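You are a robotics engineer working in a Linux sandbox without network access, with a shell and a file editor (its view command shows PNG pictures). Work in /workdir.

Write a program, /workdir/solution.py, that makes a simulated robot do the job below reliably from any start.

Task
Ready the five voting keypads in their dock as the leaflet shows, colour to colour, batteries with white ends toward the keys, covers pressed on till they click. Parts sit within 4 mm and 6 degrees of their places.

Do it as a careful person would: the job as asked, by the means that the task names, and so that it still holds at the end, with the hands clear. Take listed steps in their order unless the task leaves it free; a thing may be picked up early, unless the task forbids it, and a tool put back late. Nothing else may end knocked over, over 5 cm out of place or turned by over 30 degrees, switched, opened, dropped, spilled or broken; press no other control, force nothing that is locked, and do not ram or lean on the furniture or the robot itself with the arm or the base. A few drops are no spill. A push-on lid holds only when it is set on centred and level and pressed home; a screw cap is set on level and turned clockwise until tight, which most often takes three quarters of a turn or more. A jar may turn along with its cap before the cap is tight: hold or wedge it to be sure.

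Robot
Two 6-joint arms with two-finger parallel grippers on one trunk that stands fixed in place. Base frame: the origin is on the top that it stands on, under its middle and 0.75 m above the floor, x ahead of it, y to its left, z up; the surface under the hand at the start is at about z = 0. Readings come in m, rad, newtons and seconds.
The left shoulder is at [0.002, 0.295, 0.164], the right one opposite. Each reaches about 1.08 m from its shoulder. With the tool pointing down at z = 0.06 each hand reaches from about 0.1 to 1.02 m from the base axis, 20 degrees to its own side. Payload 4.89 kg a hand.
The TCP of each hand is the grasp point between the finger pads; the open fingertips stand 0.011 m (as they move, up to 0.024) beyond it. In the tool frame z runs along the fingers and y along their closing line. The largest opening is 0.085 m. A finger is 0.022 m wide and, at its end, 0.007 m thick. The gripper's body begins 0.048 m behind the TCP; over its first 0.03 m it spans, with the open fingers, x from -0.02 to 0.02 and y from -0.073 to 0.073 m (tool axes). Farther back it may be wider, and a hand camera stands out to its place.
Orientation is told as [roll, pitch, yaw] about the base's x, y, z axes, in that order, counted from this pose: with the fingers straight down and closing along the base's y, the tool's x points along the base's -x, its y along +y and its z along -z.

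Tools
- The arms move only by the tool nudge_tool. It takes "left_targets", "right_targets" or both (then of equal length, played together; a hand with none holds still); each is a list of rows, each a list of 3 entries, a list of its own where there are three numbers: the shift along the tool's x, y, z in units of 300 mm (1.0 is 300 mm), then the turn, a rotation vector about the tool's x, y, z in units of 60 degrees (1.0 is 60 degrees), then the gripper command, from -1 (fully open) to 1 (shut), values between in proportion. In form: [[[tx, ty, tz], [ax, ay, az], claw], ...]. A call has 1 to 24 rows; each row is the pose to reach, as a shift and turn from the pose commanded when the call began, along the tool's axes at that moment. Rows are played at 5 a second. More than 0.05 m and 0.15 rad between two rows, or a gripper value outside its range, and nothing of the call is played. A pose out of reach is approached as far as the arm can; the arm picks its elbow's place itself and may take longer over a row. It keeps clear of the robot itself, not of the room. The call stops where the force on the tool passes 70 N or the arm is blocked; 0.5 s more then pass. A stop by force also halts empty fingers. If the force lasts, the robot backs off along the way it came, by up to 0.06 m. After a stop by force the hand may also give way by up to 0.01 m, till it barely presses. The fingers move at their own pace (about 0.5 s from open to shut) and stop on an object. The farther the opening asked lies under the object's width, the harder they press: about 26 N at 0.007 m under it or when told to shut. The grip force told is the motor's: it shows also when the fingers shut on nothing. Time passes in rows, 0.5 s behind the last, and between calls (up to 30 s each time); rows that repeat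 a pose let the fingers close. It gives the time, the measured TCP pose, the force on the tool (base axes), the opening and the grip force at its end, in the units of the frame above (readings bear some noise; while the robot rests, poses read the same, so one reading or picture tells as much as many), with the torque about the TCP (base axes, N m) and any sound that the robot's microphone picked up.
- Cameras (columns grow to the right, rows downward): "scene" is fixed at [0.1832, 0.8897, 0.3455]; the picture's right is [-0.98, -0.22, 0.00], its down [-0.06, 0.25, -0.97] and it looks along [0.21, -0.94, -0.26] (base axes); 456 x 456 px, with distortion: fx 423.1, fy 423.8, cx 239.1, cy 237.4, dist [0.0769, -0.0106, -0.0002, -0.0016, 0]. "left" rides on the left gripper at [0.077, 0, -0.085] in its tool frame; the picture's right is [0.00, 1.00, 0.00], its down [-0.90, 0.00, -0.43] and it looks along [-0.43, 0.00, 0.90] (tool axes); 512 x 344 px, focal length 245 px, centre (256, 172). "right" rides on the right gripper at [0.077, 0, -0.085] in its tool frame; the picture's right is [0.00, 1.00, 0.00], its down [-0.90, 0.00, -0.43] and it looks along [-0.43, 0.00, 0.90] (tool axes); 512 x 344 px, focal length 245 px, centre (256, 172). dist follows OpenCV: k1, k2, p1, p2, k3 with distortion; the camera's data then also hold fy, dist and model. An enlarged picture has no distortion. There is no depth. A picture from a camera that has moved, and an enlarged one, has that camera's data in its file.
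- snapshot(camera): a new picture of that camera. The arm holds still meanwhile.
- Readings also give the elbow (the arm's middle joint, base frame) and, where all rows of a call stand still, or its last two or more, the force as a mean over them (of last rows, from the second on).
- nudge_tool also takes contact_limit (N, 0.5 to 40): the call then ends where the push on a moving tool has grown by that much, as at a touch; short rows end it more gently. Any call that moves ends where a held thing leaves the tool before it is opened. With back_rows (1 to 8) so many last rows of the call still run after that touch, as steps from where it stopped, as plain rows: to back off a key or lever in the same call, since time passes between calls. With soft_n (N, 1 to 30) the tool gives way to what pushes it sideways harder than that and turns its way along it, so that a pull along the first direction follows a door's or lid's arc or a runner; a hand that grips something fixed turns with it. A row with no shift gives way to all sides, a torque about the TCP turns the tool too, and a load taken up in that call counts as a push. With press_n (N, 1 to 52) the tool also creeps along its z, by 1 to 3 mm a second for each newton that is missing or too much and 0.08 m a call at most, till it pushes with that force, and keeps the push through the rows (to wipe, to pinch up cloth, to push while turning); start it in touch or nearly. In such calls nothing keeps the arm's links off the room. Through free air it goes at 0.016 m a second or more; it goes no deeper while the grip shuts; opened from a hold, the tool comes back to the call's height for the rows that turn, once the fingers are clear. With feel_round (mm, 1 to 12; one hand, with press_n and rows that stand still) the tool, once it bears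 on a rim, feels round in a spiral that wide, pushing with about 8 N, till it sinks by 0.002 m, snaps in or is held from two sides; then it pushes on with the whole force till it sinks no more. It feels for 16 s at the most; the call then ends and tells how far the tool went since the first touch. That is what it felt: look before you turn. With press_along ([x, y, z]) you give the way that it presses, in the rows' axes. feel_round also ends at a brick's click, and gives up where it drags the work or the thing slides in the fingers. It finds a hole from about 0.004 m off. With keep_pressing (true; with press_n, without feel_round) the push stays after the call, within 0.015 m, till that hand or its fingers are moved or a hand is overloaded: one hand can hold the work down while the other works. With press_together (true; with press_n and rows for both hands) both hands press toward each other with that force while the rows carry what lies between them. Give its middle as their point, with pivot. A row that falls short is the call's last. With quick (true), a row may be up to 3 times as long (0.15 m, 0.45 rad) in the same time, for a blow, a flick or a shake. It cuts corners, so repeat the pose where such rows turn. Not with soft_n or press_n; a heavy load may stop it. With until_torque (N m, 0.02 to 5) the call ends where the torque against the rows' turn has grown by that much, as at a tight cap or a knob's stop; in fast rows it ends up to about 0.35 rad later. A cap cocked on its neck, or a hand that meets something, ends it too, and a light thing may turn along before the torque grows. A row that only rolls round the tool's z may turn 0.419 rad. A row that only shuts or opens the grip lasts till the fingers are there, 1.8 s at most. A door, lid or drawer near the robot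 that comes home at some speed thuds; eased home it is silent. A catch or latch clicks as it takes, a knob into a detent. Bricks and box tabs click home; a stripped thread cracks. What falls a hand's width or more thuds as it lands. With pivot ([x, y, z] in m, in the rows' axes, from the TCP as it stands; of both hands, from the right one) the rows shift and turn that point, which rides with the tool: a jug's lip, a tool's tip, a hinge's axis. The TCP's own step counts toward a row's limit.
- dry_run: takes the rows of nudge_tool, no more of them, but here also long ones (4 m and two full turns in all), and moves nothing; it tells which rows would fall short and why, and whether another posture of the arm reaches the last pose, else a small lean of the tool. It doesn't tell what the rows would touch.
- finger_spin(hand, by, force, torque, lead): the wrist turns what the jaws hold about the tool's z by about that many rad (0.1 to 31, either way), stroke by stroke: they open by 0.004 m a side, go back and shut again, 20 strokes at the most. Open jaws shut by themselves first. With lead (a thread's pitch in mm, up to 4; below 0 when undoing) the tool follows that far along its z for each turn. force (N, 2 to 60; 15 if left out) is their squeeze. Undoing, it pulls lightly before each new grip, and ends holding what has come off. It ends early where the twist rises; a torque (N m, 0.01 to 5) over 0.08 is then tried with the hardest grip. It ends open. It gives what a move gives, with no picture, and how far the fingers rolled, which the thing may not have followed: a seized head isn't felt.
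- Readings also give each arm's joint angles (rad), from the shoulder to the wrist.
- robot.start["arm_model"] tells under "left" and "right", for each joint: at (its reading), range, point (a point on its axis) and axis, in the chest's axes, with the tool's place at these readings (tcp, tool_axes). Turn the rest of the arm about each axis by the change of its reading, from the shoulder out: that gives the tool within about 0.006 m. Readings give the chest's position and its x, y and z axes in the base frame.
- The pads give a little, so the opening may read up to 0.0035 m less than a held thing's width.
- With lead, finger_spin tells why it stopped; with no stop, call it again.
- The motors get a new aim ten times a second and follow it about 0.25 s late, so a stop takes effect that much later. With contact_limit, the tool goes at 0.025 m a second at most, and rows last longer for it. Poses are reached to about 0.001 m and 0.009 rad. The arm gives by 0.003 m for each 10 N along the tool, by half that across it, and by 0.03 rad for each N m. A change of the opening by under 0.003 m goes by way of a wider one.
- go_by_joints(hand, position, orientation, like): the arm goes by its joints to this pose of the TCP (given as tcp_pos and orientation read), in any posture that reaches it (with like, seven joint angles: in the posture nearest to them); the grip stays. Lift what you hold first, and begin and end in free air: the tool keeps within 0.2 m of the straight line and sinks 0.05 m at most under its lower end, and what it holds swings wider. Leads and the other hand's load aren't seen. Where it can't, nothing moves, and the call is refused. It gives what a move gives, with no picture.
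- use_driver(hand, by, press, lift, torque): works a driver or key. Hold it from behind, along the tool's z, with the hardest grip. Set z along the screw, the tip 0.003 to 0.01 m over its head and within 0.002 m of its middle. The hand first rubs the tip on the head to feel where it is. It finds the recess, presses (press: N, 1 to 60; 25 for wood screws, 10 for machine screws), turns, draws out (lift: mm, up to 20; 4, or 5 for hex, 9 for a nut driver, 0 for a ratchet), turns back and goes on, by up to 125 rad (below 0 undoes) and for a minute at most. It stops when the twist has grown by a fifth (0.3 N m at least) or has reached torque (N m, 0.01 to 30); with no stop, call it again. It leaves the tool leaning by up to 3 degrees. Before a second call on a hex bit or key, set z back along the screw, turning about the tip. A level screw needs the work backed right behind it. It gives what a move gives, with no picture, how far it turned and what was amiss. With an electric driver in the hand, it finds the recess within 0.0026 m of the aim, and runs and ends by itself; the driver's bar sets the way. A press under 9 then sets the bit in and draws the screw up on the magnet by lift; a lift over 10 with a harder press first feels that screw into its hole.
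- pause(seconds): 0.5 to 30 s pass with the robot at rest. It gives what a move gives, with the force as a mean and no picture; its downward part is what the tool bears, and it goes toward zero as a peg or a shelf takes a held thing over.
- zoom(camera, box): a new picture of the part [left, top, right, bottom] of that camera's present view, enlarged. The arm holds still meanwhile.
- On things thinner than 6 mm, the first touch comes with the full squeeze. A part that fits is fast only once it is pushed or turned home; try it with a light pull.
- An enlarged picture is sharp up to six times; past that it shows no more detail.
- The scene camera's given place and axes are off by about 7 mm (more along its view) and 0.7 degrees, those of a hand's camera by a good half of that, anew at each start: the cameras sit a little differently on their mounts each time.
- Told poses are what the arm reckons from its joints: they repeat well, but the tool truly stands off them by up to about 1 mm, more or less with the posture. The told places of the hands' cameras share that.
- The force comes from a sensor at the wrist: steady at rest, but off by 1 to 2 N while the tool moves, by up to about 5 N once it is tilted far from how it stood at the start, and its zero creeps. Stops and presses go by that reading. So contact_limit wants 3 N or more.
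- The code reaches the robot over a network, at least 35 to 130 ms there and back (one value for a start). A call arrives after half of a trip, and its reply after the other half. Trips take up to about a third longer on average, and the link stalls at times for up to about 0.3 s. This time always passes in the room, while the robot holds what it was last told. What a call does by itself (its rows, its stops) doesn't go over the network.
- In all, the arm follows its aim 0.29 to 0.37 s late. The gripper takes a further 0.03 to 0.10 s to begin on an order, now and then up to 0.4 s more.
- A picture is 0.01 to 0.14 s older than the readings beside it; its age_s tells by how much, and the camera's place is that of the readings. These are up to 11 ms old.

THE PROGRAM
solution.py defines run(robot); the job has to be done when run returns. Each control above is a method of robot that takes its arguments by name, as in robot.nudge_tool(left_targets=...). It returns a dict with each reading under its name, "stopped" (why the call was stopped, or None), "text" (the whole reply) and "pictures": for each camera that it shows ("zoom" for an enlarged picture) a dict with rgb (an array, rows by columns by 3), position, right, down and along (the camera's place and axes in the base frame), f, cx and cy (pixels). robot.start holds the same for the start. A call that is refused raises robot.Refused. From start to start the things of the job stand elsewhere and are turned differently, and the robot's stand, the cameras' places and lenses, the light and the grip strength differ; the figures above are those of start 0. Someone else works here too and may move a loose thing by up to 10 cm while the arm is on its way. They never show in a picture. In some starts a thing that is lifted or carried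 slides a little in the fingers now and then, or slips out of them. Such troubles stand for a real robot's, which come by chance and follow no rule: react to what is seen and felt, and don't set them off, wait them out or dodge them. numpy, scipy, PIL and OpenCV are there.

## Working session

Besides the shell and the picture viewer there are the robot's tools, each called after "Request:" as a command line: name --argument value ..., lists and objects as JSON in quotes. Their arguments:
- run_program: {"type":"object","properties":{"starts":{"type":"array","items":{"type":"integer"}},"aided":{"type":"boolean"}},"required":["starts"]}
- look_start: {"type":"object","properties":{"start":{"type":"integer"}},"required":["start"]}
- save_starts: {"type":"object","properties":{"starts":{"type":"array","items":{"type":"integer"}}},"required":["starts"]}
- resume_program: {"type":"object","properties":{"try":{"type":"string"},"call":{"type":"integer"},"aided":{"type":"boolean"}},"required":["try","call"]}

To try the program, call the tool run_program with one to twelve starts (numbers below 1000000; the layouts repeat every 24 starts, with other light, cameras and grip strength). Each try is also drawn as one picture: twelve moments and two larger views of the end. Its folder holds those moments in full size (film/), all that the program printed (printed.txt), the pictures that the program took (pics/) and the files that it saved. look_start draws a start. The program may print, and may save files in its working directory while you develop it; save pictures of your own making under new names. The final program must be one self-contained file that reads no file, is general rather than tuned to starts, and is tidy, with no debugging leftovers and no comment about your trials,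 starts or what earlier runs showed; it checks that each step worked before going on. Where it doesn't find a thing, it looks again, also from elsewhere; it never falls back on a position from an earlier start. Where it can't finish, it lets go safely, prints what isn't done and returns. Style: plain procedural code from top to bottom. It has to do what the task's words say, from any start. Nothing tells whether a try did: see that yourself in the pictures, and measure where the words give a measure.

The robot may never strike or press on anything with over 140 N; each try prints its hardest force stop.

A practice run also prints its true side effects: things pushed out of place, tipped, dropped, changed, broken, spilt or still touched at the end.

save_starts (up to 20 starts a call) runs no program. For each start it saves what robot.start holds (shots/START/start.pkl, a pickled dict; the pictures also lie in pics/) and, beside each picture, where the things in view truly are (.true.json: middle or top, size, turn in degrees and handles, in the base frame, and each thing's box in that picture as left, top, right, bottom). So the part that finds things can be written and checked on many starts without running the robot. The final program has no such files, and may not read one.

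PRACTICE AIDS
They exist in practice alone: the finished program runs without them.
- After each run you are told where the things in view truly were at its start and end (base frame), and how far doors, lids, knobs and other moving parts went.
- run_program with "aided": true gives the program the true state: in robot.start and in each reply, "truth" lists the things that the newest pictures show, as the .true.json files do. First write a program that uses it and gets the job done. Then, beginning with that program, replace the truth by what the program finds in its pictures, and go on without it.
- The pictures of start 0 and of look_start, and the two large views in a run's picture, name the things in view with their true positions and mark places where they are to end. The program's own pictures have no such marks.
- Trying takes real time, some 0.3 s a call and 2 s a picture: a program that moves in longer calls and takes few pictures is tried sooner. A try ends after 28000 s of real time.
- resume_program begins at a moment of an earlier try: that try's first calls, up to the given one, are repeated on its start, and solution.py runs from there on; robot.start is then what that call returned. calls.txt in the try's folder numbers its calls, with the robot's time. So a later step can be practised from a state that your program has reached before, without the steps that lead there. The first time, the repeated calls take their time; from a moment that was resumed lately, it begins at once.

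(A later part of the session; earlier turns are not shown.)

```bash
cd /workdir; cat src/e_survey.py
```

```text
# ---------------------------------------------------------------- getting to know the table

TABLE_CHART = SimpleNamespace(middle=np.array([0.4, 0]), cell=2 * MM, count=800)


def robot_prisms():
    """The table top, the arms' feet with their shoulders, and the mast that leans back between them."""
    prisms = [TABLE, prism(np.eye(4), 0, 0, 0.12, 0.05), prism(frame((-0.12, 0, 0)), 0.1, 0, 1, 0.03)]
    for arm in world.arms:
        prisms += [prism(level(*arm.foot, 0, 0), 0, 0, 0.03, 0.078), prism(level(*arm.foot, 0, 0), 0, 0, 0.23, 0.062)]
    return prisms


def tall_points(first, second):
    """Corners that show in two views and stand well above the table."""
    grey = [np.uint8(view.value * 250 / view.value.max()) for view in (first, second)]
    here = cv2.goodFeaturesToTrack(grey[0], 700, 0.01, 4, mask=1 - first.hidden)[:, 0]
    guess = np.float32(project(second, on_plane(first, here, 0.1)))
    there, tracked, _ = cv2.calcOpticalFlowPyrLK(*grey, here, guess, winSize=(17, 17), maxLevel=2,
                                                 flags=cv2.OPTFLOW_USE_INITIAL_FLOW)
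    lenses = [np.array([[view.f, 0, view.centre[0]], [0, view.f, view.centre[1]], [0, 0, 1]])
              @ np.linalg.inv(view.pose)[:3] for view in (first, second)]
    points = cv2.triangulatePoints(*lenses, here.T.astype(float), there.T.astype(float)).T
    points = points[:, :3] / points[:, 3:]
    sound = (tracked[:, 0] == 1) & (np.linalg.norm(project(second, points) - there, axis=1) < 1)
    return points[sound & (points[:, 2] > 0.04) & (points[:, 2] < 0.4) & (abs(points[:, :2]) < 1.2).all(axis=1)]


def leaflet_prisms(points):
    """Steps that enclose the sloping sheet on which most of the points lie."""
    best = points[:0]
    for a, b, c in np.random.default_rng(0).choice(points, (300, 3)) if len(points) else ():
        normal = np.cross(b - a, c - a)
        near = abs((points - a) @ normal) < 0.007 * np.linalg.norm(normal)
        if near.sum() > len(best) and abs(normal[2]) < 0.85 * np.linalg.norm(normal):
            best = points[near]
    if len(best) < 30:
        return []
    normal = np.linalg.svd(best - best.mean(axis=0))[2][2]
    normal *= np.sign(normal[2])
    face = level(*best.mean(axis=0)[:2], 0, np.arctan2(-normal[1], -normal[0]))
    run_back = normal[2] / np.hypot(*normal[:2])
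    across = np.sort(carry(np.linalg.inv(face), best)[:, 1])[[1, -2]] + (-0.015, 0.015)
    top = np.sort(best[:, 2])[-2] + 0.025
    back = (top - best[:, 2].mean()) * run_back + 0.05
    prisms = []
    for low in np.arange(0, top, 0.025):
        front = (low - best[:, 2].mean()) * run_back
        prisms.append(prism(face @ frame(((front + back) / 2, across.mean(), 0)),
                            (back - front) / 2, np.ptp(across) / 2, low + 0.025))
    return prisms


def find_leaflet(arm):
    for y, yaw in ((0.08, 0), (-0.1, 0), (0.15, 0.4), (-0.1, -0.4)):
        views = []
        for side in (0.03, -0.03):
            travel(arm, frame((0.4, y + side, 0.4)) @ pointing_down(yaw, -0.5))
            views.append(look(arm))
        prisms = leaflet_prisms(tall_points(*views))
        if prisms:
            return prisms
    return []


def wood_chart(views):
    """The table from above: 1 where it has the warm colour of the boards, -1 where it is bare."""
    warmth, seen = np.sum([from_above(view, view.rgb @ (1, 1, -2) / (view.rgb.sum(axis=2) + 1), TABLE_CHART, BOARD_Z)
                           for view in views], axis=0)
    warmth /= np.maximum(seen, 1)
    warmth -= np.median(warmth[(seen > 0) & (abs(warmth - 0.04) < 0.12)])
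    return np.float32(np.interp(warmth, (-0.1, -0.06, 0.03, 0.1, 0.22, 0.28), (-0.2, -1, -1, 1, 1, 0)) * (seen > 0))


def board_prisms(views):
    """The two wooden boards, as the rectangles of their sizes that cover most wood."""
    wood, prisms = wood_chart(views), []
    for size, pegs in BOARDS:
        _, mean, pose, outline = best_rectangle(wood, TABLE_CHART, size)
        if mean > 0.1:
            prisms.append(prism(pose, size[0] / 2, size[1] / 2, BOARD_Z + pegs))
            cv2.fillConvexPoly(wood, outline, -1)
    return prisms


def fit_camera(arm, views, dock):
    """Fit the camera's place on the hand and the dock's pose together; returns the pose and its agreement."""
    eye, step = arm.eye, np.zeros(12)
    slack = np.array([4 * MM] * 3 + [0.008] * 3 + [0.02, 0.02, 1 * MM, 0.002, 0.002, 0.1])

    def apply(trial):
        arm.eye = shifted(eye, (trial * slack)[:6])
        for view in views:
            view.pose = view.anchor @ arm.eye
        return shifted(dock, (trial * slack)[6:])

    for reach in np.array([14, 9, 5, 2.5, 1.5, 0.8]) * MM:
        pose = apply(step)
        edges = dock_edges() + (bay_edges() if reach < 2 * MM else [])
        matches = [match_edges(view, pose, edges, reach) for view in views]
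        scales = [max(0.25 * reach / pixel_size(view, pose[:3, 3]), 0.5) for view in views]
        step = least_squares(lambda trial: np.r_[robust_gaps(views, apply(trial), matches, scales), trial],
                             step, method="lm").x
    pose = apply(step)
    return pose, np.median([agreement(view, pose, match) for view, match in zip(views, matches)])


def calibrate(arm):
    """Learn how the camera sits on the hand from views of the dock, near, far and from all sides."""
    take_turn(arm)
    for _ in range(3):
        spot, views = carry(world.dock, (TAG_X / 2, 0, SIZE["dock"][2])), []
        plan = ((0, 0.34, 0), (0, 0.19, 0), (1.6, 0.27, 0.35), (3.1, 0.32, 0), (3.1, 0.2, -0.3), (-1.6, 0.25, -0.35))
        tools = [overlook(arm, spot, distance, pointing_down(yaw_of(world.dock) + yaw + extra, pitch))
                 for yaw, distance, pitch in plan for extra in (0, 0.4, -0.4)]
        choices = [[tool for tool in tools[k:k + 3] if roomy(arm, tool)][:1] for k in range(0, len(tools), 3)]
        for tool in sorted(sum(choices, []), key=lambda tool: station_of(arm, tool)[5]):
            if approach(arm, tool):
                views.append(look(arm, carry(world.dock, box_corners(-0.1, 0.08, 0.2, 0.018, 0.018))))
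        rough = dock_in(views)
        if rough is not None:
            eye = arm.eye
            world.dock, quality = fit_camera(arm, views, rough)
            if quality > 0.55:
                arm.mount = np.linalg.inv(views[-1].tool) @ views[-1].pose
                return
            arm.eye = eye
        world.dock = find_dock(sweep(arm))
        take_turn(arm)
    raise Setback(f"the {arm.name} camera could not be set by the dock")


def sweep(arm, shift=0.0):
    """Enlarged views of the arm's half of the table."""
    take_turn(arm)
    arm.opening, views = WIDEST, []
    width, height = arm.picture_size.tolist()
    for x, y, pitch in ((0.36, 0.2, 0.45), (0.54, 0.27, 0.1)):
        travel(arm, frame((x - abs(shift) / 2, arm.side * (y + shift), 0.38)) @ pointing_down(shift, pitch))
        for left in (0, round(0.387 * width)):
            views.append(look(arm, box=[left, 0, left + round(0.613 * width), round(0.613 * height)]))
    return views


def move_dock(pose):
    for thing in world.things:
        if thing.seated:
            thing.pose = pose @ np.linalg.inv(world.dock) @ thing.pose
    world.dock = pose


def find_dock(views):
    """Find the dock in these views, or else in new ones from elsewhere."""
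    tries = [(arm, shift) for shift in (0, -0.15, 0.12) for arm in sorted(world.arms, key=lambda arm: arm is world.busy)]
    while (pose := dock_in(views)) is None:
        if not tries:
            raise Setback("the dock is nowhere to be seen")
        views = views + sweep(*tries.pop(0))
    return pose


def follow_dock(views):
    """Take the dock's place from these views if they show that it has moved."""
    rough = dock_in(views)
    if rough is not None:
        pose, _ = fit_pose(views, "dock", None, rough, (5 * MM, 5 * MM, 0.5 * MM, 0.002, 0.002, 0.05), 6 * MM)
        if np.linalg.norm(offset(world.dock, pose) * (1, 1, 0, 0, 0, 0.15)) > 2 * MM:
            move_dock(pose)


def refit(view, thing):
    """The thing's pose, fitted anew near its known place, or None if it is not there."""
    if thing.fallen:
        slack = (2 * MM, 2 * MM, 0.4 * MM, 1e-4 if thing.kind == "battery" else 0.01, 0.01, 0.03)
        pose, quality = fit_pose([view], thing.kind, thing.colour, thing.pose, slack, 2.5 * MM)
    else:
        found = fit_lying(view, thing.kind, thing.colour, thing.pose)
        pose, quality = found.pose, found.quality
    if quality < 0.55 * (thing.quality if thing.fallen else 1):
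        return None
    return pose if thing.kind != "battery" or white_end_shows(view, pose) > -0.15 * thing.fallen else None


def forget(thing):
    world.things = [other for other in world.things if other is not thing]


def review(views):
    """Follow the dock, and forget the loose things whose places show in full, but without them."""
    follow_dock(views)
    for thing in [thing for thing in world.things if not thing.seated]:
        frame_of_it = around(thing.kind, thing.pose, 4 * MM)
        showing = [view for view in views if in_sight(view, project(view, frame_of_it)).all()]
        if showing and all(refit(view, thing) is None for view in showing):
            forget(thing)


def take_stock(views):
    """Add to the known things those that lie plainly on the table or on the boards."""
    for thing in distinct([thing for view in views for thing in things_in(view) if not on_dock(thing)]):
        if (thing.kind, thing.colour) in missing() and not any(overlap(thing, other) for other in world.things):
            world.things.append(thing)


def missing():
    """Kind and colour of each part whose place is not known."""
    known = world.things + [arm.load.thing for arm in world.arms if arm.load]
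    return list((Counter((seat.kind, seat.shade) for seat in world.seats)
                 - Counter((thing.kind, thing.colour) for thing in known)).elements())


# ---------------------------------------------------------------- finding what lies askew

# Size and middle of a part's coloured patch, and the slants (roll, pitch) from which its fit is begun.
PATCH = {"keypad": ((0.136, 0.05), 0), "cover": ((0.064, 0.05), 0), "battery": ((0.037, 0.014), -6.4 * MM)}
SLANTS = {"keypad": ((0, 0), (0, 0.15), (0, -0.15), (0.3, 0), (-0.3, 0)),
          "cover": ((0, 0), (0, 0.3), (0, -0.3), (0.35, 0), (-0.35, 0)),
          "battery": ((0, 0), (0, 0.3), (0, -0.3), (0, 0.6), (0, -0.6))}


def colour_scores(view, kind, colour):
    """1 where a view has a part's colour and -1 where not; little where a known thing accounts for it."""
    mask = colour_mask(view, colour, HUES[colour][2][1]).astype(np.uint8)
    if kind == "keypad":
        cv2.drawContours(mask, cv2.findContours(mask, cv2.RETR_EXTERNAL, cv2.CHAIN_APPROX_NONE)[0], -1, 1, cv2.FILLED)
    known = np.zeros_like(mask)
    for thing in world.things:
        if (thing.kind, thing.colour) == (kind, colour):
            hide(view, carry(thing.pose, corners(kind)), known)
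    for x, y, yaw, half_x, half_y, _, top in world.leaflet:
        hide(view, carry(level(x, y, 0, yaw), box_corners(-half_x, half_x, half_y, top - 0.025, top)), known)
    return np.float32(np.where(mask, 1 - 0.7 * known, -1))


def likely_spots(views, kind, colour):
    """Places where the views show a patch that may be a missing part, the likeliest first."""
    found, size = [], np.array(PATCH[kind][0]) * 0.85
    for view in views:
        scores, _ = from_above(view, colour_scores(view, kind, colour), TABLE_CHART, 0.02)
        for _ in range(3):
            merit, mean, pose, outline = best_rectangle(scores, TABLE_CHART, size, 4 * MM)
            if mean < 0.3:
                break
            found.append((merit, raised(pose, 0.02)[:3, 3]))
            cv2.circle(scores, outline.mean(axis=0).astype(int).tolist(), 25, -1, cv2.FILLED)
    spots = []
    for _, spot in sorted(found, key=lambda each: -each[0]):
        if all(np.linalg.norm(spot - other) > 0.04 for other in spots):
            spots.append(spot)
    return spots


def fit_fallen(views, kind, colour, spot):
    """Find a part in any pose near a spot from two close views; returns it, or None."""
    (length, width), middle = PATCH[kind]
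    chart = SimpleNamespace(middle=spot[:2], cell=MM, count=int((length + 0.1) / MM))
    scores = [colour_scores(view, kind, colour) for view in views]
    starts = []
    for z in np.arange(0, 0.046, 0.004) + SIZE[kind][2] / 2:
        laid = np.min([from_above(view, image, chart, z)[0] for view, image in zip(views, scores)], axis=0)
        merit, _, pose, _ = best_rectangle(laid, chart, (length, width), 3 * MM)
        starts.append((merit, raised(pose, z)))
    slack = (5 * MM, 5 * MM, 5 * MM, 1e-4 if kind == "battery" else 0.2, 0.2, 0.15)
    best = None
    for (_, start), flip, slant in product(sorted(starts, key=lambda each: -each[0])[:3],
                                           (0,) if kind == "cover" else (0, np.pi), SLANTS[kind]):
        guess = start @ level(0, 0, 0, flip) @ frame(turn=(*slant, 0)) @ frame((-middle, 0, -SIZE[kind][2] / 2))
        pose, _ = fit_pose(views, kind, colour, guess, slack, 6 * MM)
        pose, quality = fit_pose(views, kind, colour, pose, slack, 2 * MM)
        patch = (middle - 0.4 * length, middle + 0.4 * length, -0.3 * width, 0.3 * width, 0.8 * SIZE[kind][2])
        filled = min(patch_values(view, image, pose, *patch).mean() for view, image in zip(views, scores))
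        thing = make_thing(kind, colour, pose, quality, fallen=True)
        if (filled > 0.2 and quality > (best.quality if best else 0.4)
                and not any(kind == other.kind and overlap(thing, other) for other in world.things)
                and (kind != "battery" or sum(white_end_shows(view, pose) for view in views) > 0)):
            best = thing
    return best


def hunt(views):
    """Look closely wherever the views show the colour of a missing part."""
    for kind, colour in missing():
        for spot in likely_spots(views, kind, colour)[:4]:
            half = SIZE[kind][0] / 2 + 0.03
            first = look_at(spot, 0.21, half)
            second = first and look_at(spot, 0.21, half, unlike=first)
            thing = second and fit_fallen([first, second], kind, colour, spot)
            if thing:
                world.things.append(thing)
                break


def survey(shift):
    """Look over the whole table."""
    views = [view for arm in free_arms() for view in sweep(arm, shift)]
    review(views)
    hunt(views)


def learn_table():
    """Find the leaflet, the dock, the boards and the parts, and set both cameras."""
    left, right = world.arms
    take_turn(right)
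    station = station_of(right, right.aim)
    travel(right, tool_at(right, (min(station[0], 0.45), station[1], 0.4, 0, 0, station[5])))
    world.leaflet = find_leaflet(right)
    world.fixtures += world.leaflet
    views = sweep(right)
    world.dock = find_dock(views)
    calibrate(right)
    calibrate(left)
    views += sweep(left)
    for view in views:
        view.pose = view.anchor @ view.arm.eye
    world.boards = board_prisms(views)
    take_stock(views)
    hunt(views)
```

```bash
cd /workdir; cat src/f_pick.py src/g_place.py
```

```text
# ---------------------------------------------------------------- picking up and putting down

# Where along its length a part may be held, and how high over its underside the fingertips then stand (mm).
HOLDS = {"keypad": (12, 22, 35, 52, -20, -50), "cover": (0, 10, -10, 19, -19), "battery": (0, 7, -7, 14, -14)}
TIP_HEIGHTS = {"keypad": (12, 8, 4), "cover": (2.4, 4.2), "battery": (2.6, 4.3, 6, 7.5, 9.5, 11)}
HOVER, CARRYING_HEIGHT = 0.07, 0.045
TIGHT = 100  # the added cost of a grip for which the fingers have to brush past a neighbour


def grips(kind):
    """Ways to hold a thing, the plainest first. Only from a plain hold can it be set in its place."""
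    sideways = [(x, 0, 0, abs(x - HOLDS[kind][0]) / 12) for x in HOLDS[kind]]
    endways = [(0, y, np.pi / 2, 1.5 + abs(y) / 8) for y in (0, 2.5, -2.5, 5, -5, 7.5, -7.5) if kind != "keypad"]
    holds = [*product(sideways, (0, 0.2, -0.2, 0.4, -0.4, 0.6, -0.6), TIP_HEIGHTS[kind][:3]),
             *product(endways, (0,), TIP_HEIGHTS[kind]), *product(endways[:1], (0.4, -0.4), TIP_HEIGHTS[kind][:1])]
    found = []
    for ((x, y, yaw, cost), tilt, low), flip in product(holds, (0, np.pi)):
        width, odd = SIZE[kind][0 if yaw else 1], abs(low - TIP_HEIGHTS[kind][0])
        plain = not (yaw or tilt) and odd < 2 and (kind != "keypad" or 0 < x < 40)
        pad = np.clip(-tilt / 0.6, -1, 1) * 6 * MM
        lift = low * MM + (11 * MM - abs(pad)) * abs(np.sin(tilt))
        tool = frame((x * MM, y * MM, lift)) @ pointing_down(yaw + flip, tilt) @ frame((-pad, 0, -tip_length(width)))
        if kind != "keypad" or x > 0 or lift < SHOULDER_Z - 4 * MM:
            found.append(SimpleNamespace(tool=tool, width=width, plain=plain,
                                         depth=(SIZE[kind][2] + (6 - low) * MM) / np.cos(tilt),
                                         cost=cost + 6 * abs(tilt) + flip / 10 + odd / 5))
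    return sorted(found, key=lambda grip: grip.cost)


def hover_over(tool):
    return tool @ frame((0, 0, -HOVER))


def room_at(tool, width, prisms):
    """How much room the hand has round a thing at best, and at which opening."""
    shut = min(clearance(pose, hand_shape(width), prisms) for pose in (tool, hover_over(tool)))
    return max((min(shut, clearance(tool, hand_shape(width + 2 * gap), prisms), gap), width + 2 * gap)
               for gap in (7 * MM, 5 * MM, 3 * MM))


def best_plan(thing, pose, seat, limit=TIGHT, without=None):
    """The cheapest way under limit to take up a thing that lies at pose, or None."""
    best, prisms = None, obstacles(thing, without)
    worry = min(sum(np.linalg.norm((failed - pose)[:2, 3]) < 0.03 for _, failed in world.balked) / 2, 3)
    for grip, arm in product(world.grips[thing.kind], world.arms):
        cost = grip.cost + worry + (0 if grip.plain else 6) + (0 if arm is world.busy else 1.2)
        tool = pose @ grip.tool
        if cost >= limit or not (fits(arm, tool) and fits(arm, hover_over(tool))):
            continue
        room, opening = room_at(tool, grip.width, prisms)
        cost += max(5 - room / MM, 0) ** 2 / 2 + (0 if room > 0 else TIGHT)
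        if room > -2 * MM and cost < limit:
            direct = grip.plain and seat is not None and can_set(arm, seat, grip)
            cost += 6 if grip.plain and not direct else 0
            if cost < limit:
                limit, best = cost, SimpleNamespace(arm=arm, thing=thing, seat=seat, grip=grip, opening=opening,
                                                    room=room, direct=direct, cost=cost)
    return best


def pick(plan):
    """Take up a thing. Returns False, with nothing touched, where the plan needs to be made anew."""
    arm, thing, grip = plan.arm, plan.thing, plan.grip
    take_turn(arm)
    arm.opening, tool = plan.opening, thing.pose @ grip.tool
    world.spot = thing.pose[:3, 3]
    if not approach(arm, hover_over(tool), tool, raised(tool, CARRYING_HEIGHT)):
        return False
    pose = refit(look(arm, around(thing.kind, thing.pose, 0.025)), thing)
    if pose is None:
        forget(thing)
        raise Setback(f"the {name_of(thing)} is not where it was")
    thing.pose, tool = pose, pose @ grip.tool
    if not within_reach(arm, tool) or room_at(tool, grip.width, obstacles(thing))[0] < min(plan.room - MM, 2.5 * MM):
        return False
    straight(arm, tool @ frame((0, 0, -grip.depth)))
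    correct(arm, tool @ frame((0, 0, -grip.depth)), np.clip(plan.room / 3, 0.5 * MM, 1.2 * MM))
    width = set_fingers(arm, SHUT) if feel_way(arm, tool, 6) < 2.5 * MM else 0
    forget(thing)
    if not -4.5 * MM < width - grip.width < 2.5 * MM:
        world.balked.append((arm, tool))
        set_fingers(arm, plan.opening)
        straight(arm, hover_over(tool), rest=0)
        raise Setback(f"the {name_of(thing)} was not gripped")
    slip = offset(tool, tool_pose(arm))
    in_hand = frame((-slip[0], 0, -slip[2])) @ np.linalg.inv(grip.tool)
    arm.load = SimpleNamespace(thing=thing, width=width, in_hand=in_hand)
    rise(arm, max(CARRYING_HEIGHT, pose[2, 3] + 0.02))
    return True


def see_load(arm):
    """Measure how the thing sits between the fingers, where it may have slid or tipped."""
    load = arm.load
    kind, colour = load.thing.kind, load.thing.colour
    view = look(arm, around(kind, tool_pose(arm) @ load.in_hand, 0.012), at_load=True)
    if kind == "cover":
        hide(view, carry(bay_pose(colour), box_corners(-0.09, 0.07, 0.0265, 0.01, 0.026)))
    loose = 3 if load.thing.fallen else 1
    slack = np.array([3 * MM, 0.4 * MM, 0.8 * MM * loose, 1e-4 if kind == "battery" else 0.01, 0.05, 0.008])
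    pose, quality = fit_pose([view], kind, colour, view.tool @ load.in_hand, slack, 2.5 * MM)
    if quality < SURE[kind]:
        pads = frame((0, 0, tip_length(load.width) - 4 * MM))
        for along, down, pitch in product((0, 5, -5, 11, -11), (0, 4), (0, 0.15, -0.15, 0.3, -0.3)):
            slid = pads @ frame((along * MM, 0, down * MM), (0, pitch, 0)) @ np.linalg.inv(pads)
            other = fit_pose([view], kind, colour, view.tool @ slid @ load.in_hand, slack, 4 * MM)
            if other[1] > quality + 0.04:
                pose, quality = other
    if quality < SURE[kind] - 0.25:
        raise Setback(f"the {name_of(load.thing)} does not show between the fingers")
    load.in_hand = np.linalg.inv(view.tool) @ pose


def let_go(arm):
    """Open just enough to free the thing; returns it."""
    load, arm.load = arm.load, None
    set_fingers(arm, load.width + 9 * MM)
    return load.thing


def free_spots(arm):
    """Level places with room all round where the arm can put down what it holds, the nearest first."""
    load, prisms = arm.load, obstacles()
    half_x, half_y, _ = SIZE[load.thing.kind] / 2
    outline = np.array([(x, y, 2 * MM, 0) for x in np.linspace(-half_x, half_x, 9) for y in (-half_y, 0, half_y)])
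    fingers, now = hand_shape(load.width + 0.01), arm.aim @ load.in_hand
    places = sorted(product(np.arange(0.15, 0.62, 0.025), np.arange(-0.42, 0.42, 0.025)),
                    key=lambda place: np.linalg.norm(place - now[:2, 3]))
    for place in places:
        height = BOARD_Z * (level_gaps(np.array([place]), np.array(world.boards + [TABLE]))[:-1] < 0).any()
        if clearance(frame((*place, height)), np.array([(0, 0, 2 * MM, 0)]), prisms) < half_y + 0.015:
            continue
        for turn in np.radians([0, 30, -30, 60, -60, 90, -90, 135, -135, 180]):
            pose = level(*place, height, yaw_of(now) + turn)
            tool = pose @ np.linalg.inv(load.in_hand)
            tool = raised(tool, max(height + 1.5 * MM - carry(tool, fingers[:, :3])[:, 2].min(), 0))
            if (clearance(pose, outline, prisms) > 0.015 and fits(arm, tool) and fits(arm, raised(tool, 0.05))
                    and clearance(raised(tool, 3 * MM), fingers, prisms) > 4 * MM
                    and not resting(load.thing.kind, pose)[1]):
                yield pose, tool


def set_aside(arm, seat=None):
    """Put the held thing down; given its seat, where it can be taken up with a plain grip."""
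    thing = arm.load.thing
    for pose, tool in free_spots(arm):
        if seat and best_plan(thing, pose, seat, 3) is None or not approach(arm, raised(tool, 0.05), tool):
            continue
        world.spot = pose[:3, 3]
        straight(arm, raised(tool, 0.018), rest=0)
        feel_way(arm, raised(tool, -6 * MM), 4)
        check_hold(arm)
        let_go(arm)
        world.things.append(make_thing(thing.kind, thing.colour, pose, 1, fallen=False))
        rise(arm, 0.06)
        return
    raise Setback(f"there is no room to put the {name_of(thing)} down")


# ---------------------------------------------------------------- setting in

ENTRY = {"keypad": 10 * MM, "cover": 4.2 * MM, "battery": 4 * MM}  # how far a part sinks from its first touch
HOME_TOP = {"cover": 25.8 * MM, "battery": 18.2 * MM}  # over the keypad's underside


def bay_seat(colour):
    return next(seat for seat in world.seats if seat.kind == "keypad" and seat.colour == colour)


def bay_pose(colour):
    return world.dock @ frame((BAY_X, BAY_Y[colour], BAY_FLOOR))


def seat_pose(seat):
    """Where a part is to end: in the bay of a colour, or on the keypad in that bay."""
    if seat.kind == "keypad":
        return bay_pose(seat.colour)
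    height = SHOULDER_Z if seat.kind == "cover" else WELL_FLOOR
    return bay_seat(seat.colour).thing.pose @ frame((WELL_X, seat.side * SLOT_Y, height))


def release_pose(seat, in_hand):
    """The tool pose at which a part is let go. A battery drops in, as the fingers stay above the rim."""
    tool = seat_pose(seat) @ np.linalg.inv(in_hand)
    if seat.kind == "battery":
        tips = carry(tool, hand_shape(2 * BATTERY_R)[:, :3])
        tool = raised(tool, BAY_FLOOR + NECK_Z + 1.2 * MM - tips[:, 2].min())
    return tool


def lookout_for(arm, seat, tool):
    """A pose, turned like tool, from which the seat shows past the thing in the hand."""
    bay = bay_pose(seat.colour)
    if seat.kind != "keypad":
        return overlook(arm, carry(bay, (WELL_X + 8 * MM, 0, NECK_Z)), 0.145, tool)
    from_tags = tool[:3, 0] @ bay[:3, 0] < 0
    return overlook(arm, carry(bay, (TAG_X - BAY_X + 0.055 * from_tags, 0, 0.01)), 0.162, tool)


def can_set(arm, seat, grip):
    tool = release_pose(seat, np.linalg.inv(grip.tool))
    return fits(arm, tool) and fits(arm, lookout_for(arm, seat, tool))


def fit_near(view, kind, colour, guess, slack):
    """Fit a thing that should lie at guess, seeking more widely if it does not."""
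    pose, quality = fit_pose([view], kind, colour, guess, slack, 2.5 * MM)
    if quality < 0.7:
        wide = fit_pose([view], kind, colour, guess, np.multiply(slack, (2, 2, 1, 1, 1, 3)), 7 * MM)
        return max((pose, quality), wide, key=lambda fit: fit[1])
    return pose, quality


def see_dock(arm, colour):
    """Measure the dock anew round one bay."""
    view = look(arm, carry(bay_pose(colour), box_corners(-0.095, 0, 0.115, 0.01, 0.01)))
    for thing in world.things:
        if thing.seated and thing.kind == "keypad":
            hide(view, carry(thing.pose, box_corners(-0.069, 0.071, 0.028, 0.009, SHOULDER_Z)))
            hide(view, carry(thing.pose, box_corners(-0.003, 0.071, 0.028, 0.009, 0.028)))
    pose, quality = fit_near(view, "empty dock", None, world.dock, (3 * MM, 3 * MM, 0.7 * MM, 0.002, 0.002, 0.01))
    if quality < 0.5:
        raise Setback("the dock is not where it was")
    move_dock(pose)


def see_keypad(arm, colour):
    """Measure a keypad in its bay anew. One that twice fails to show there counts as not seated."""
    seat = bay_seat(colour)
    view = look(arm, around("keypad", seat.thing.pose, 8 * MM))
    guess = level(*seat.thing.pose[:2, 3], bay_pose(colour)[2, 3], yaw_of(seat.thing.pose))
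    pose, quality = fit_near(view, "keypad", colour, guess, (2 * MM, 2 * MM, 0.7 * MM, 0.003, 0.003, 0.02))
    seat.doubts = seat.doubts + 1 if quality < 0.5 else 0
    if seat.doubts > 1:
        for other in world.seats:
            if other.colour == colour:
                forget(other.thing)
                other.thing, other.doubts = None, 0
    if quality < 0.5:
        raise Setback(f"the {colour} keypad is not where it was")
    drift = (pose - bay_pose(colour))[:2, 3]
    if np.linalg.norm(drift) > 2.5 * MM:
        move_dock(frame((*drift, 0)) @ world.dock)
    seat.thing.pose = pose


def lower_in(arm, seat):
    """Line the held part up with its seat and lower it; returns whether it went all the way in."""
    see_load(arm)
    (see_dock if seat.kind == "keypad" else see_keypad)(arm, seat.colour)
    goal = release_pose(seat, arm.load.in_hand)
    brink = raised(goal, ENTRY[seat.kind] + 2.5 * MM)
    follow(arm, line(arm.aim, raised(goal, 0.028), 0.03) + line(raised(goal, 0.028), brink))
    correct(arm, brink, 0.7 * MM)

    def short():
        check_hold(arm)
        return tool_pose(arm)[2, 3] - goal[2, 3]

    arm.snapped = False
    feel_way(arm, raised(goal, 0 if seat.kind == "battery" else -4 * MM), 5)
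    if seat.kind == "battery":
        if short() < 1.8 * MM:
            correct(arm, goal, 0.7 * MM)
        return arm.snapped or short() < 1.8 * MM
    if short() < -3 * MM:
        raise Setback(f"nothing holds the {name_of(arm.load.thing)} up in its seat")
    for radius in (1.5 * MM, 2.5 * MM):
        if short() > 3 * MM and not arm.snapped:
            wiggle(arm, radius)
    if seat.kind == "cover" and (arm.snapped or short() < 3.5 * MM):
        press(arm, 16)
    return short() < 3 * MM or arm.snapped and seat.kind == "cover"


def pusher_pose(seat, flip):
    """The tool pose at which the shut fingertips rest on a battery or cover that is home."""
    keypad = bay_seat(seat.colour).thing.pose
    x, y, _ = carry(keypad, (WELL_X, 0.8 * seat.side * SLOT_Y, 0))
    return frame((x, y, BAY_FLOOR + HOME_TOP[seat.kind] + tip_length(SHUT))) @ pointing_down(yaw_of(keypad) + flip)


def push_home(arm, goal):
    """Press a part home with the shut fingertips, from above it; returns whether it sits."""
    arm.opening = SHUT
    straight(arm, raised(goal, 0.017))
    if feel_way(arm, raised(goal, -1 * MM), 3) > 0.017:
        return False
    press(arm, 14)
    return abs(tool_pose(arm)[2, 3] - goal[2, 3]) < (2.7 * MM if arm.snapped else 1.5 * MM)


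def occupy(seat, thing):
    forget(thing)
    thing.pose, thing.seated, seat.thing = seat_pose(seat), True, thing
    world.things.append(thing)


def set_in(arm, seat):
    """Bring the held part to its seat and make it fast there."""
    world.spot, seat.pressed = seat_pose(seat)[:3, 3], False
    for _ in range(3):
        goal = release_pose(seat, arm.load.in_hand)
        if not approach(arm, lookout_for(arm, seat, goal), goal):
            return set_aside(arm, seat)
        if lower_in(arm, seat):
            break
        rise(arm, CARRYING_HEIGHT)
    else:
        raise Setback(f"the {name_of(arm.load.thing)} does not go in")
    thing, fast = let_go(arm), True
    if seat.kind == "battery" or seat.kind == "cover" and not arm.snapped:
        rise(arm, 0.044)
        fast = push_home(arm, pusher_pose(seat, np.pi * (arm.aim[:3, 0] @ world.dock[:3, 0] > 0)))
    rise(arm, 0.07)
    if not fast:
        raise Setback(f"the {name_of(thing)} did not click in")
    occupy(seat, thing)


def lies_in(thing, seat):
    """Whether a part has come to lie in a seat, though maybe not pressed home."""
    half_x, half_y, half_z = SIZE[thing.kind] / 2
    marks = box_corners(-half_x, half_x, half_y, half_z, half_z)
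    room = {"keypad": (3, 3, 3), "cover": (3, 3, 7), "battery": (4, 4, 10)}[thing.kind]
    return any((abs(carry(np.linalg.inv(seat_pose(seat)) @ thing.pose @ level(0, 0, 0, flip), marks) - marks)
                < np.array(room) * MM).all() for flip in ((0, np.pi) if thing.kind == "cover" else (0,)))


def settle(seat, thing):
    """Make a part fast in the seat that it lies in already."""
    world.spot, seat.pressed = thing.pose[:3, 3], True
    if seat.kind == "keypad":
        return occupy(seat, thing)
    for arm, goal in product(free_arms(), [pusher_pose(seat, flip) for flip in (0, np.pi)]):
        if fits(arm, goal):
            take_turn(arm)
            arm.opening, arm.snapped = SHUT, False
            if approach(arm, raised(goal, 0.045), goal):
                forget(thing)
                fast = push_home(arm, goal)
                rise(arm, 0.07)
                if not fast:
                    raise Setback(f"the {name_of(thing)} did not click in")
                return occupy(seat, thing)
```

```bash
cd /workdir; cat src/z_run.py; cat dev/trace.py dev/logger.py dev/drop.py dev/ed.py dev/off.py; ls runs | tail -20; ls cache fits | head -80
```

```text
# ---------------------------------------------------------------- the job

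STEPS = (("keypad", 0), ("battery", 1), ("battery", -1), ("cover", 0))  # as in the leaflet: part and slot
TRIES = 9  # for each seat


def make_seat(kind, colour, side):
    return SimpleNamespace(kind=kind, colour=colour, side=side, shade="teal" if kind == "battery" else colour,
                           thing=None, tries=0, doubts=0, pressed=False)


def open_seats():
    """The empty seats under which all is in place, in the order of the leaflet."""
    under = {"keypad": (), "battery": ("keypad",), "cover": ("keypad", "battery")}
    return [seat for seat in world.seats if seat.thing is None and seat.tries < TRIES and all(
        other.thing for other in world.seats if other.colour == seat.colour and other.kind in under[seat.kind])]


def matches(seats):
    """Each of these seats with each loose part that belongs in it."""
    return [(seat, thing) for seat, thing in product(seats, world.things)
            if (thing.kind, thing.colour) == (seat.kind, seat.shade) and not thing.seated]


def next_plan(seats, most):
    """The easiest move toward filling one of these seats, or None. What lies on the dock goes first."""
    pairs = matches(seats)
    for chosen, limit in (([pair for pair in pairs if on_dock(pair[1])], most), (pairs, 8), (pairs, most)):
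        best = None
        for seat, thing in chosen:
            best = best_plan(thing, thing.pose, seat, best.cost if best else limit) or best
        if best:
            return best
    return None


def clearing_plan(seats):
    """A move that takes away a neighbour which keeps the fingers from a part, or None."""
    for (seat, thing), other in product(matches(seats), world.things):
        near = other is not thing and not other.seated and np.linalg.norm((other.pose - thing.pose)[:2, 3]) < 0.14
        if near and best_plan(thing, thing.pose, seat, without=other) and (plan := best_plan(other, other.pose, None)):
            return plan
    return None


def advance():
    """Make the next move of the job."""
    seats = open_seats()
    for seat, thing in matches(seats):
        if not seat.pressed and lies_in(thing, seat):
            return settle(seat, thing)
    due = seats[:1] if seats[0].kind == "battery" else [seat for seat in seats if seat.kind == seats[0].kind]
    plan = next_plan(due, TIGHT) or clearing_plan(due) or next_plan(due, np.inf)
    if plan is None:
        shift = (0, -0.12, 0.12)[due[0].tries // 3]
        for seat in due:
            seat.tries += 3
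        world.balked = []
        for _, thing in matches(due):
            forget(thing)
        survey(shift)
    elif pick(plan):
        (plan.seat or due[0]).tries += 1
        (set_in if plan.direct else set_aside)(plan.arm, plan.seat)


def recover():
    """After a setback, get the working hand up and free, and see what lies where."""
    arm = world.busy
    rise(arm, 0.07)
    for spot in (world.spot, world.dock[:3, 3]):
        view = look_at(np.r_[spot[:2], 0], 0.42, 0.2)
        if view:
            review([view])
        if arm.load:
            set_aside(arm)
        if view:
            hunt([view])
        if not missing():
            break


def clear_hands():
    """Put down what is still held, and lift the working hand well clear."""
    arm = world.busy
    try:
        if arm.load:
            set_aside(arm)
    except Setback:
        if arm.load:
            feel_way(arm, raised(arm.aim, -arm.aim[2, 3]), 4)
            let_go(arm)
    rise(arm, 0.15)


def run(robot):
    world.robot, world.reply = robot, robot.start
    world.arms = [make_arm("left", 1), make_arm("right", -1)]
    world.fixtures, world.boards, world.things, world.balked, world.dock = robot_prisms(), [], [], [], None
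    world.grips = {kind: grips(kind) for kind in HOLDS}
    world.seats = [make_seat(kind, colour, side) for kind, side in STEPS for colour in COLOURS]
    try:
        learn_table()
        setbacks, troubled = 0, False
        for _ in range(250):
            if setbacks > 30 or not open_seats():
                break
            try:
                recover() if troubled else advance()
                troubled = False
            except Setback as setback:
                print(f"Setback: {setback}.")
                setbacks, troubled = setbacks + 1, True
        clear_hands()
    except Setback as setback:
        print(f"Gave up: {setback}.")
    undone = [f"{seat.kind} for the {seat.colour} bay" for seat in world.seats if seat.thing is None]
    print("Not done: " + ", ".join(undone) + "." if undone else "All five keypads are ready in their dock.")
_print=print
def print(*a): note('PRINT',*a); _print(*a)
def wrap_(name,before=None,after=None):
    f=globals()[name]
    def g(*a,**k):
        c=before(*a,**k) if before else None
        r=f(*a,**k)
        if after: after(r,c,*a,**k)
        return r
    globals()[name]=g
QS=[0]
wrap_('fit_pose',after=lambda r,c,*a,**k:QS.append(r[1]))
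wrap_('look',after=lambda r,c,*a,**k:QS.__setitem__(slice(None),[0]))
def tipz(arm): return 'tipz %.1f'%(1000*(tool_pose(arm)[2,3]-tip_length(reading(arm,'grip_width'))))
def Q(): return 'q %.2f/%d'%(max(QS),len(QS)-1)
wrap_('pick',lambda p:(note('PICK',name_of(p.thing),'->',p.seat and (p.seat.colour,p.seat.side),p.arm.name,'cost %.1f room %.1f'%(p.cost,p.room*1000),'direct' if p.direct else 'FETCH','fallen' if p.thing.fallen else '',mm(p.thing.pose),'grip',mm(p.grip.tool),'t=%.0f'%world.reply['clock']),p.thing.pose)[1],
      lambda r,c,p:note('  picked',r,offset(c,p.thing.pose)*1000,Q(),'w %.1f'%(p.arm.load.width*1000) if r else ''))
wrap_('see_load',lambda arm:arm.load.in_hand,lambda r,c,arm:note('  inhand',offset(c,arm.load.in_hand)*1000,Q()))
wrap_('see_dock',lambda *a:world.dock,lambda r,c,*a:note('  dock',offset(c,world.dock)*1000,Q()))
wrap_('see_keypad',lambda a,col:bay_seat(col).thing.pose,lambda r,c,a,col:note('  keypad',offset(c,bay_seat(col).thing.pose)*1000,Q()))
wrap_('feel_way',after=lambda r,c,arm,goal,lim:note('   felt',offset(goal,tool_pose(arm))[:3]*1000,reading(arm,'contact_force'),tipz(arm),'touch' if world.reply['stopped'] else '',world.reply.get('heard','')))
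wrap_('press',lambda arm,*a,**k:tool_pose(arm),lambda r,c,arm,f,**k:note('   press',f,offset(c,tool_pose(arm))[:3]*1000,reading(arm,'contact_force'),tipz(arm),world.reply.get('heard','')))
wrap_('wiggle',lambda arm,*a,**k:tool_pose(arm),lambda r,c,arm,f,**k:note('   WIGGLE',f,offset(c,tool_pose(arm))[:3]*1000,reading(arm,'contact_force'),tipz(arm),world.reply.get('heard','')))
wrap_('lower_in',after=lambda r,c,*a:r or note('  NOT LOWERED'))
wrap_('set_aside',lambda *a:note('ASIDE'),lambda r,c,*a:note('  aside at',world.spot*1000))
wrap_('feasible',after=lambda r,c,*a:r or note('  DRY',LOG[-1][2]['text'][:150]))
wrap_('approach',after=lambda r,c,a,g,*b:r or note('  NO APPROACH',a.name,mm(g)))
wrap_('take_stock',after=lambda r,c,v:note('STOCK missing',missing(),'dock',mm(world.dock)))
wrap_('review',after=lambda r,c,v:note('REVIEW missing',missing(),'dock',mm(world.dock)))
wrap_('likely_spots',after=lambda r,c,v,k,col:note(' SPOTS',k,col,np.array(r)*1000))
wrap_('fit_fallen',after=lambda r,c,v,k,col,s:note(' FALLEN',k,col,r and (mm(r.pose),'%.2f'%r.quality),Q()))
wrap_('settle',lambda s,t:note('SETTLE',s.kind,s.colour,s.side))
wrap_('survey',lambda s:note('SURVEY',s))
wrap_('calibrate',lambda arm:arm.eye,lambda r,c,arm:note('CAL',arm.name,offset(c,arm.eye)*1000,mm(world.dock)))
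wrap_('find_leaflet',after=lambda r,c,arm:note('LEAFLET',np.round(r[0],3).tolist() if r else None,len(r)))
CAP=globals().get('CAP',1000)
class Capped(Exception): pass
def cap_(*a):
    if len(LOG)>CAP: raise Capped()
wrap_('advance',cap_); wrap_('recover',cap_)
run=logged(run)


# ======== dev only
import pickle, time, traceback, sys
np.set_printoptions(precision=2, suppress=True, linewidth=200)
LOG=[]; NOTES=[]
def note(*a):
    s=' '.join(str(x) for x in a); NOTES.append('[%d] '%len(LOG)+s)
def mm(T): 
    return '(%.1f %.1f %.1f|%.1f %.1f %.1f)'%(*T[:3,3]*1000,*np.degrees(Rotation.from_matrix(T[:3,:3]).as_euler('xyz')))
class Proxy:
    def __init__(s,r): s._r=r; s.start=r.start; s.Refused=r.Refused
    def __getattr__(s,n):
        f=getattr(s._r,n)
        def g(**k):
            r=f(**k); LOG.append((n,k,r))
            if r.get('heard') or (r.get('stopped') and 'as much as was asked' not in r['stopped']):
                note('   stop/sound:',r['stopped'],r.get('heard'))
            return r
        return g
def logged(main):
    def run(robot):
        t=time.time()
        try: main(Proxy(robot))
        except Exception: note(traceback.format_exc()); print(traceback.format_exc()[-600:])
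        finally:
            pickle.dump((robot.start,LOG),open('log.pkl','wb')); open('notes.txt','w').write('\n'.join(NOTES)+'\n')
            print('real %.0f s, calls %d'%(time.time()-t,len(LOG)))
    return run
# forced drops: opens the fingers at a random row of the carry
CAP=1300
RNG=None; DROPS={'keypad':2,'battery':5,'cover':3}; ARMED=[False]
_follow=follow; _set_in=set_in
def set_in(arm,seat):
    global RNG
    if RNG is None: RNG=np.random.default_rng(int(abs(world.robot.start['left_tcp_pos'][0]+world.dock[0,3])*1e6))
    ARMED[0]=DROPS[seat.kind]>0 and RNG.random()<0.55
    try: return _set_in(arm,seat)
    finally: ARMED[0]=False
def follow(arm,poses,rest=2):
    if ARMED[0] and arm.load and rest==3:
        ARMED[0]=False; DROPS[arm.load.thing.kind]-=1
        poses=(poses+poses[-1:]*3)
        k=int(RNG.integers(max(1,len(poses)//3),len(poses)))
        if k>18: play(arm,poses[:k-12]); poses=poses[k-12:]; k=12
        part=(poses+poses[-1:]*3)[:k+2]
        rows=rows_to(arm,part); key=list(rows)[0]
        for row in rows[key][k:]: row[2]=float(np.clip(1-2*(arm.load.width+0.012)/WIDEST,-1,1))
        world.reply=world.robot.nudge_tool(**rows); arm.aim=part[-1].copy()
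        note('FORCED DROP',name_of(arm.load.thing),'at',mm(part[k]@arm.load.in_hand),world.reply.get('heard'))
        play(arm,[arm.aim]*2); check_hold(arm)
        note('  still held'); return _follow(arm,poses[k+2:] or poses[-1:],rest)
    return _follow(arm,poses,rest)
def sub(path, old, new, count=1):
    path='/workdir/'+path
    s=open(path).read()
    assert old in s, (path, old)
    open(path,'w').write(s.replace(old,new,count))
def cut(path, start, end, new):
    path='/workdir/'+path
    s=open(path).read()
    i=s.index(start); j=s.index(end,i) if end else len(s)
    open(path,'w').write(s[:i]+new+s[j:])
H,G,V,A,S,P,L,Z=['src/%s.py'%n for n in 'a_head b_geom c_vision d_arms e_survey f_pick g_place z_run'.split()]
import sys,pickle,json,time,glob
exec(''.join(open(f).read() for f in sorted(glob.glob('/workdir/src/[a-y]_*.py'))))
np.set_printoptions(precision=3,suppress=True,linewidth=200)
def told(p):
    T=np.eye(4); T[:3,:3]=Rotation.from_matrix(np.array([p['right'],p['down'],p['along']]).T).as_matrix(); T[:3,3]=p['position']; return T
def truth(s):
    th={}
    for c in ['scene','left','right']:
        for t in json.load(open(f'/workdir/shots/{s%24}/pics/000_{c}.true.json'))['things']: th[(t['name'],tuple(t['centre']))]=t
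    return list(th.values())
def canvas(view,gain=1.5,sc=1):
    return cv2.resize(np.clip(view.rgb*gain,0,255).astype(np.uint8),None,fx=sc,fy=sc,interpolation=cv2.INTER_CUBIC)
def paint(im,view,kind,colour,pose,text='',col=(255,0,255)):
    sc=im.shape[1]/view.hue.shape[1]
    for sh,rows in edges_of(kind,colour,view,pose):
        px=project(view,carry(pose,rows[:,:3]))
        for q in (px[in_sight(view,px)]+.5)*sc-.5: cv2.circle(im,tuple(np.round(q*16).astype(int).tolist()),12,col,-1,cv2.LINE_AA,4)
    if text: cv2.putText(im,text,tuple((project(view,carry(pose,(.025,0,.01)))*sc).astype(int).tolist()),0,.4,(255,255,0),1)
class End(Exception): pass
class Replay:
    class Refused(Exception): pass
    def __init__(s,d,upto=None):
        s.start,s.log=pickle.load(open(d+'/log.pkl','rb')); s.i=0; s.upto=upto or len(s.log)
    def __getattr__(s,n):
        def g(**k):
            if s.i>=s.upto: raise End()
            m,kk,r=s.log[s.i]; s.i+=1
            if m!=n: raise End('diverged at %d: %s vs %s'%(s.i-1,m,n))
            return r
        return g
def mm(T): 
    return '(%.1f %.1f %.1f|%.1f %.1f %.1f)'%(*T[:3,3]*1000,*np.degrees(Rotation.from_matrix(T[:3,:3]).as_euler('xyz')))
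def pics(d):
    st,L=pickle.load(open(d+'/log.pkl','rb'))
    return [(i,list(r['pictures'].values())[0]) for i,(n,k,r) in enumerate(L) if n in('zoom','snapshot')]
def sheet(ims,cols,out='/workdir/tmp/a.png',sc=1):
    ims=list(ims)
    while len(ims)%cols: ims.append(ims[0]*0)
    im=np.vstack([np.hstack(ims[i:i+cols]) for i in range(0,len(ims),cols)])[...,::-1]
    cv2.imwrite(out,im if sc==1 else cv2.resize(im,None,fx=sc,fy=sc,interpolation=cv2.INTER_AREA if sc<1 else cv2.INTER_CUBIC))
def label(im,t):
    im=np.ascontiguousarray(im); cv2.putText(im,str(t),(4,16),0,.55,(0,255,255),2); return im

def load_cache(name):
    c=pickle.load(open('/workdir/cache/%s.pkl'%name,'rb')); views=[]
    for f in c['views']:
        v=make_view(f['pic'],f['vpose'],1); v.hidden=np.unpackbits(f['hidden'])[:v.hue.size].reshape(v.hue.shape).copy(); v.tool=f['tool']; v.index=f['i']; views.append(v)
    world.boards,world.dock,world.leaflet,world.fixtures=c['boards'],c['dock'],c['leaflet'],c['fixtures']
    world.arms=[SimpleNamespace(**a) for a in c['arms']]; world.things=[]; world.balked=[]; world.busy=world.arms[0]
    world.seats=[SimpleNamespace(kind=k,colour=col,side=s,shade='teal' if k=='battery' else col,thing=None,tries=0,doubts=0,pressed=False) for k,s in (("keypad", 0), ("battery", 1), ("battery", -1), ("cover", 0)) for col in COLOURS]
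    return views

def load_fits(what,kind=None):
    for f in sorted(glob.glob('/workdir/fits/*.pkl')):
        for r in pickle.load(open(f,'rb')):
            t=r['thing'] if r['what']=='hover' else r['load'].thing
            if r['what']==what and kind in (None,t.kind):
                v=make_view(r['pic'],r['vpose'],1); v.hidden=np.unpackbits(r['hidden'])[:v.hue.size].reshape(v.hue.shape).copy(); v.tool=r['tool']
                world.boards,world.dock,world.things=r['boards'],r['dock'],r['things']; r['tag']='%s:%d'%(r['run'][9:],r['i'])
                yield r,v,t
015_start53
015_start56
016_start73
016_start86
016_start95
017_start74
017_start81
017_start86
018_start100
018_start101
018_start102
018_start103
018_start104
018_start107
018_start109
018_start113
018_start116
018_start117
018_start96
018_start99
cache:
016_start73.pkl
016_start86.pkl
016_start95.pkl
017_start74.pkl
017_start81.pkl
017_start86.pkl
018_start100.pkl
018_start101.pkl
018_start102.pkl
018_start103.pkl
018_start104.pkl
018_start107.pkl
018_start109.pkl
018_start113.pkl
018_start116.pkl
018_start117.pkl
018_start96.pkl
018_start99.pkl

fits:
016_start73.pkl
016_start95.pkl
017_start74.pkl
017_start81.pkl
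018_start100.pkl
018_start102.pkl
018_start103.pkl
018_start104.pkl
018_start107.pkl
018_start109.pkl
018_start113.pkl
018_start116.pkl
018_start117.pkl
018_start96.pkl
018_start99.pkl
```

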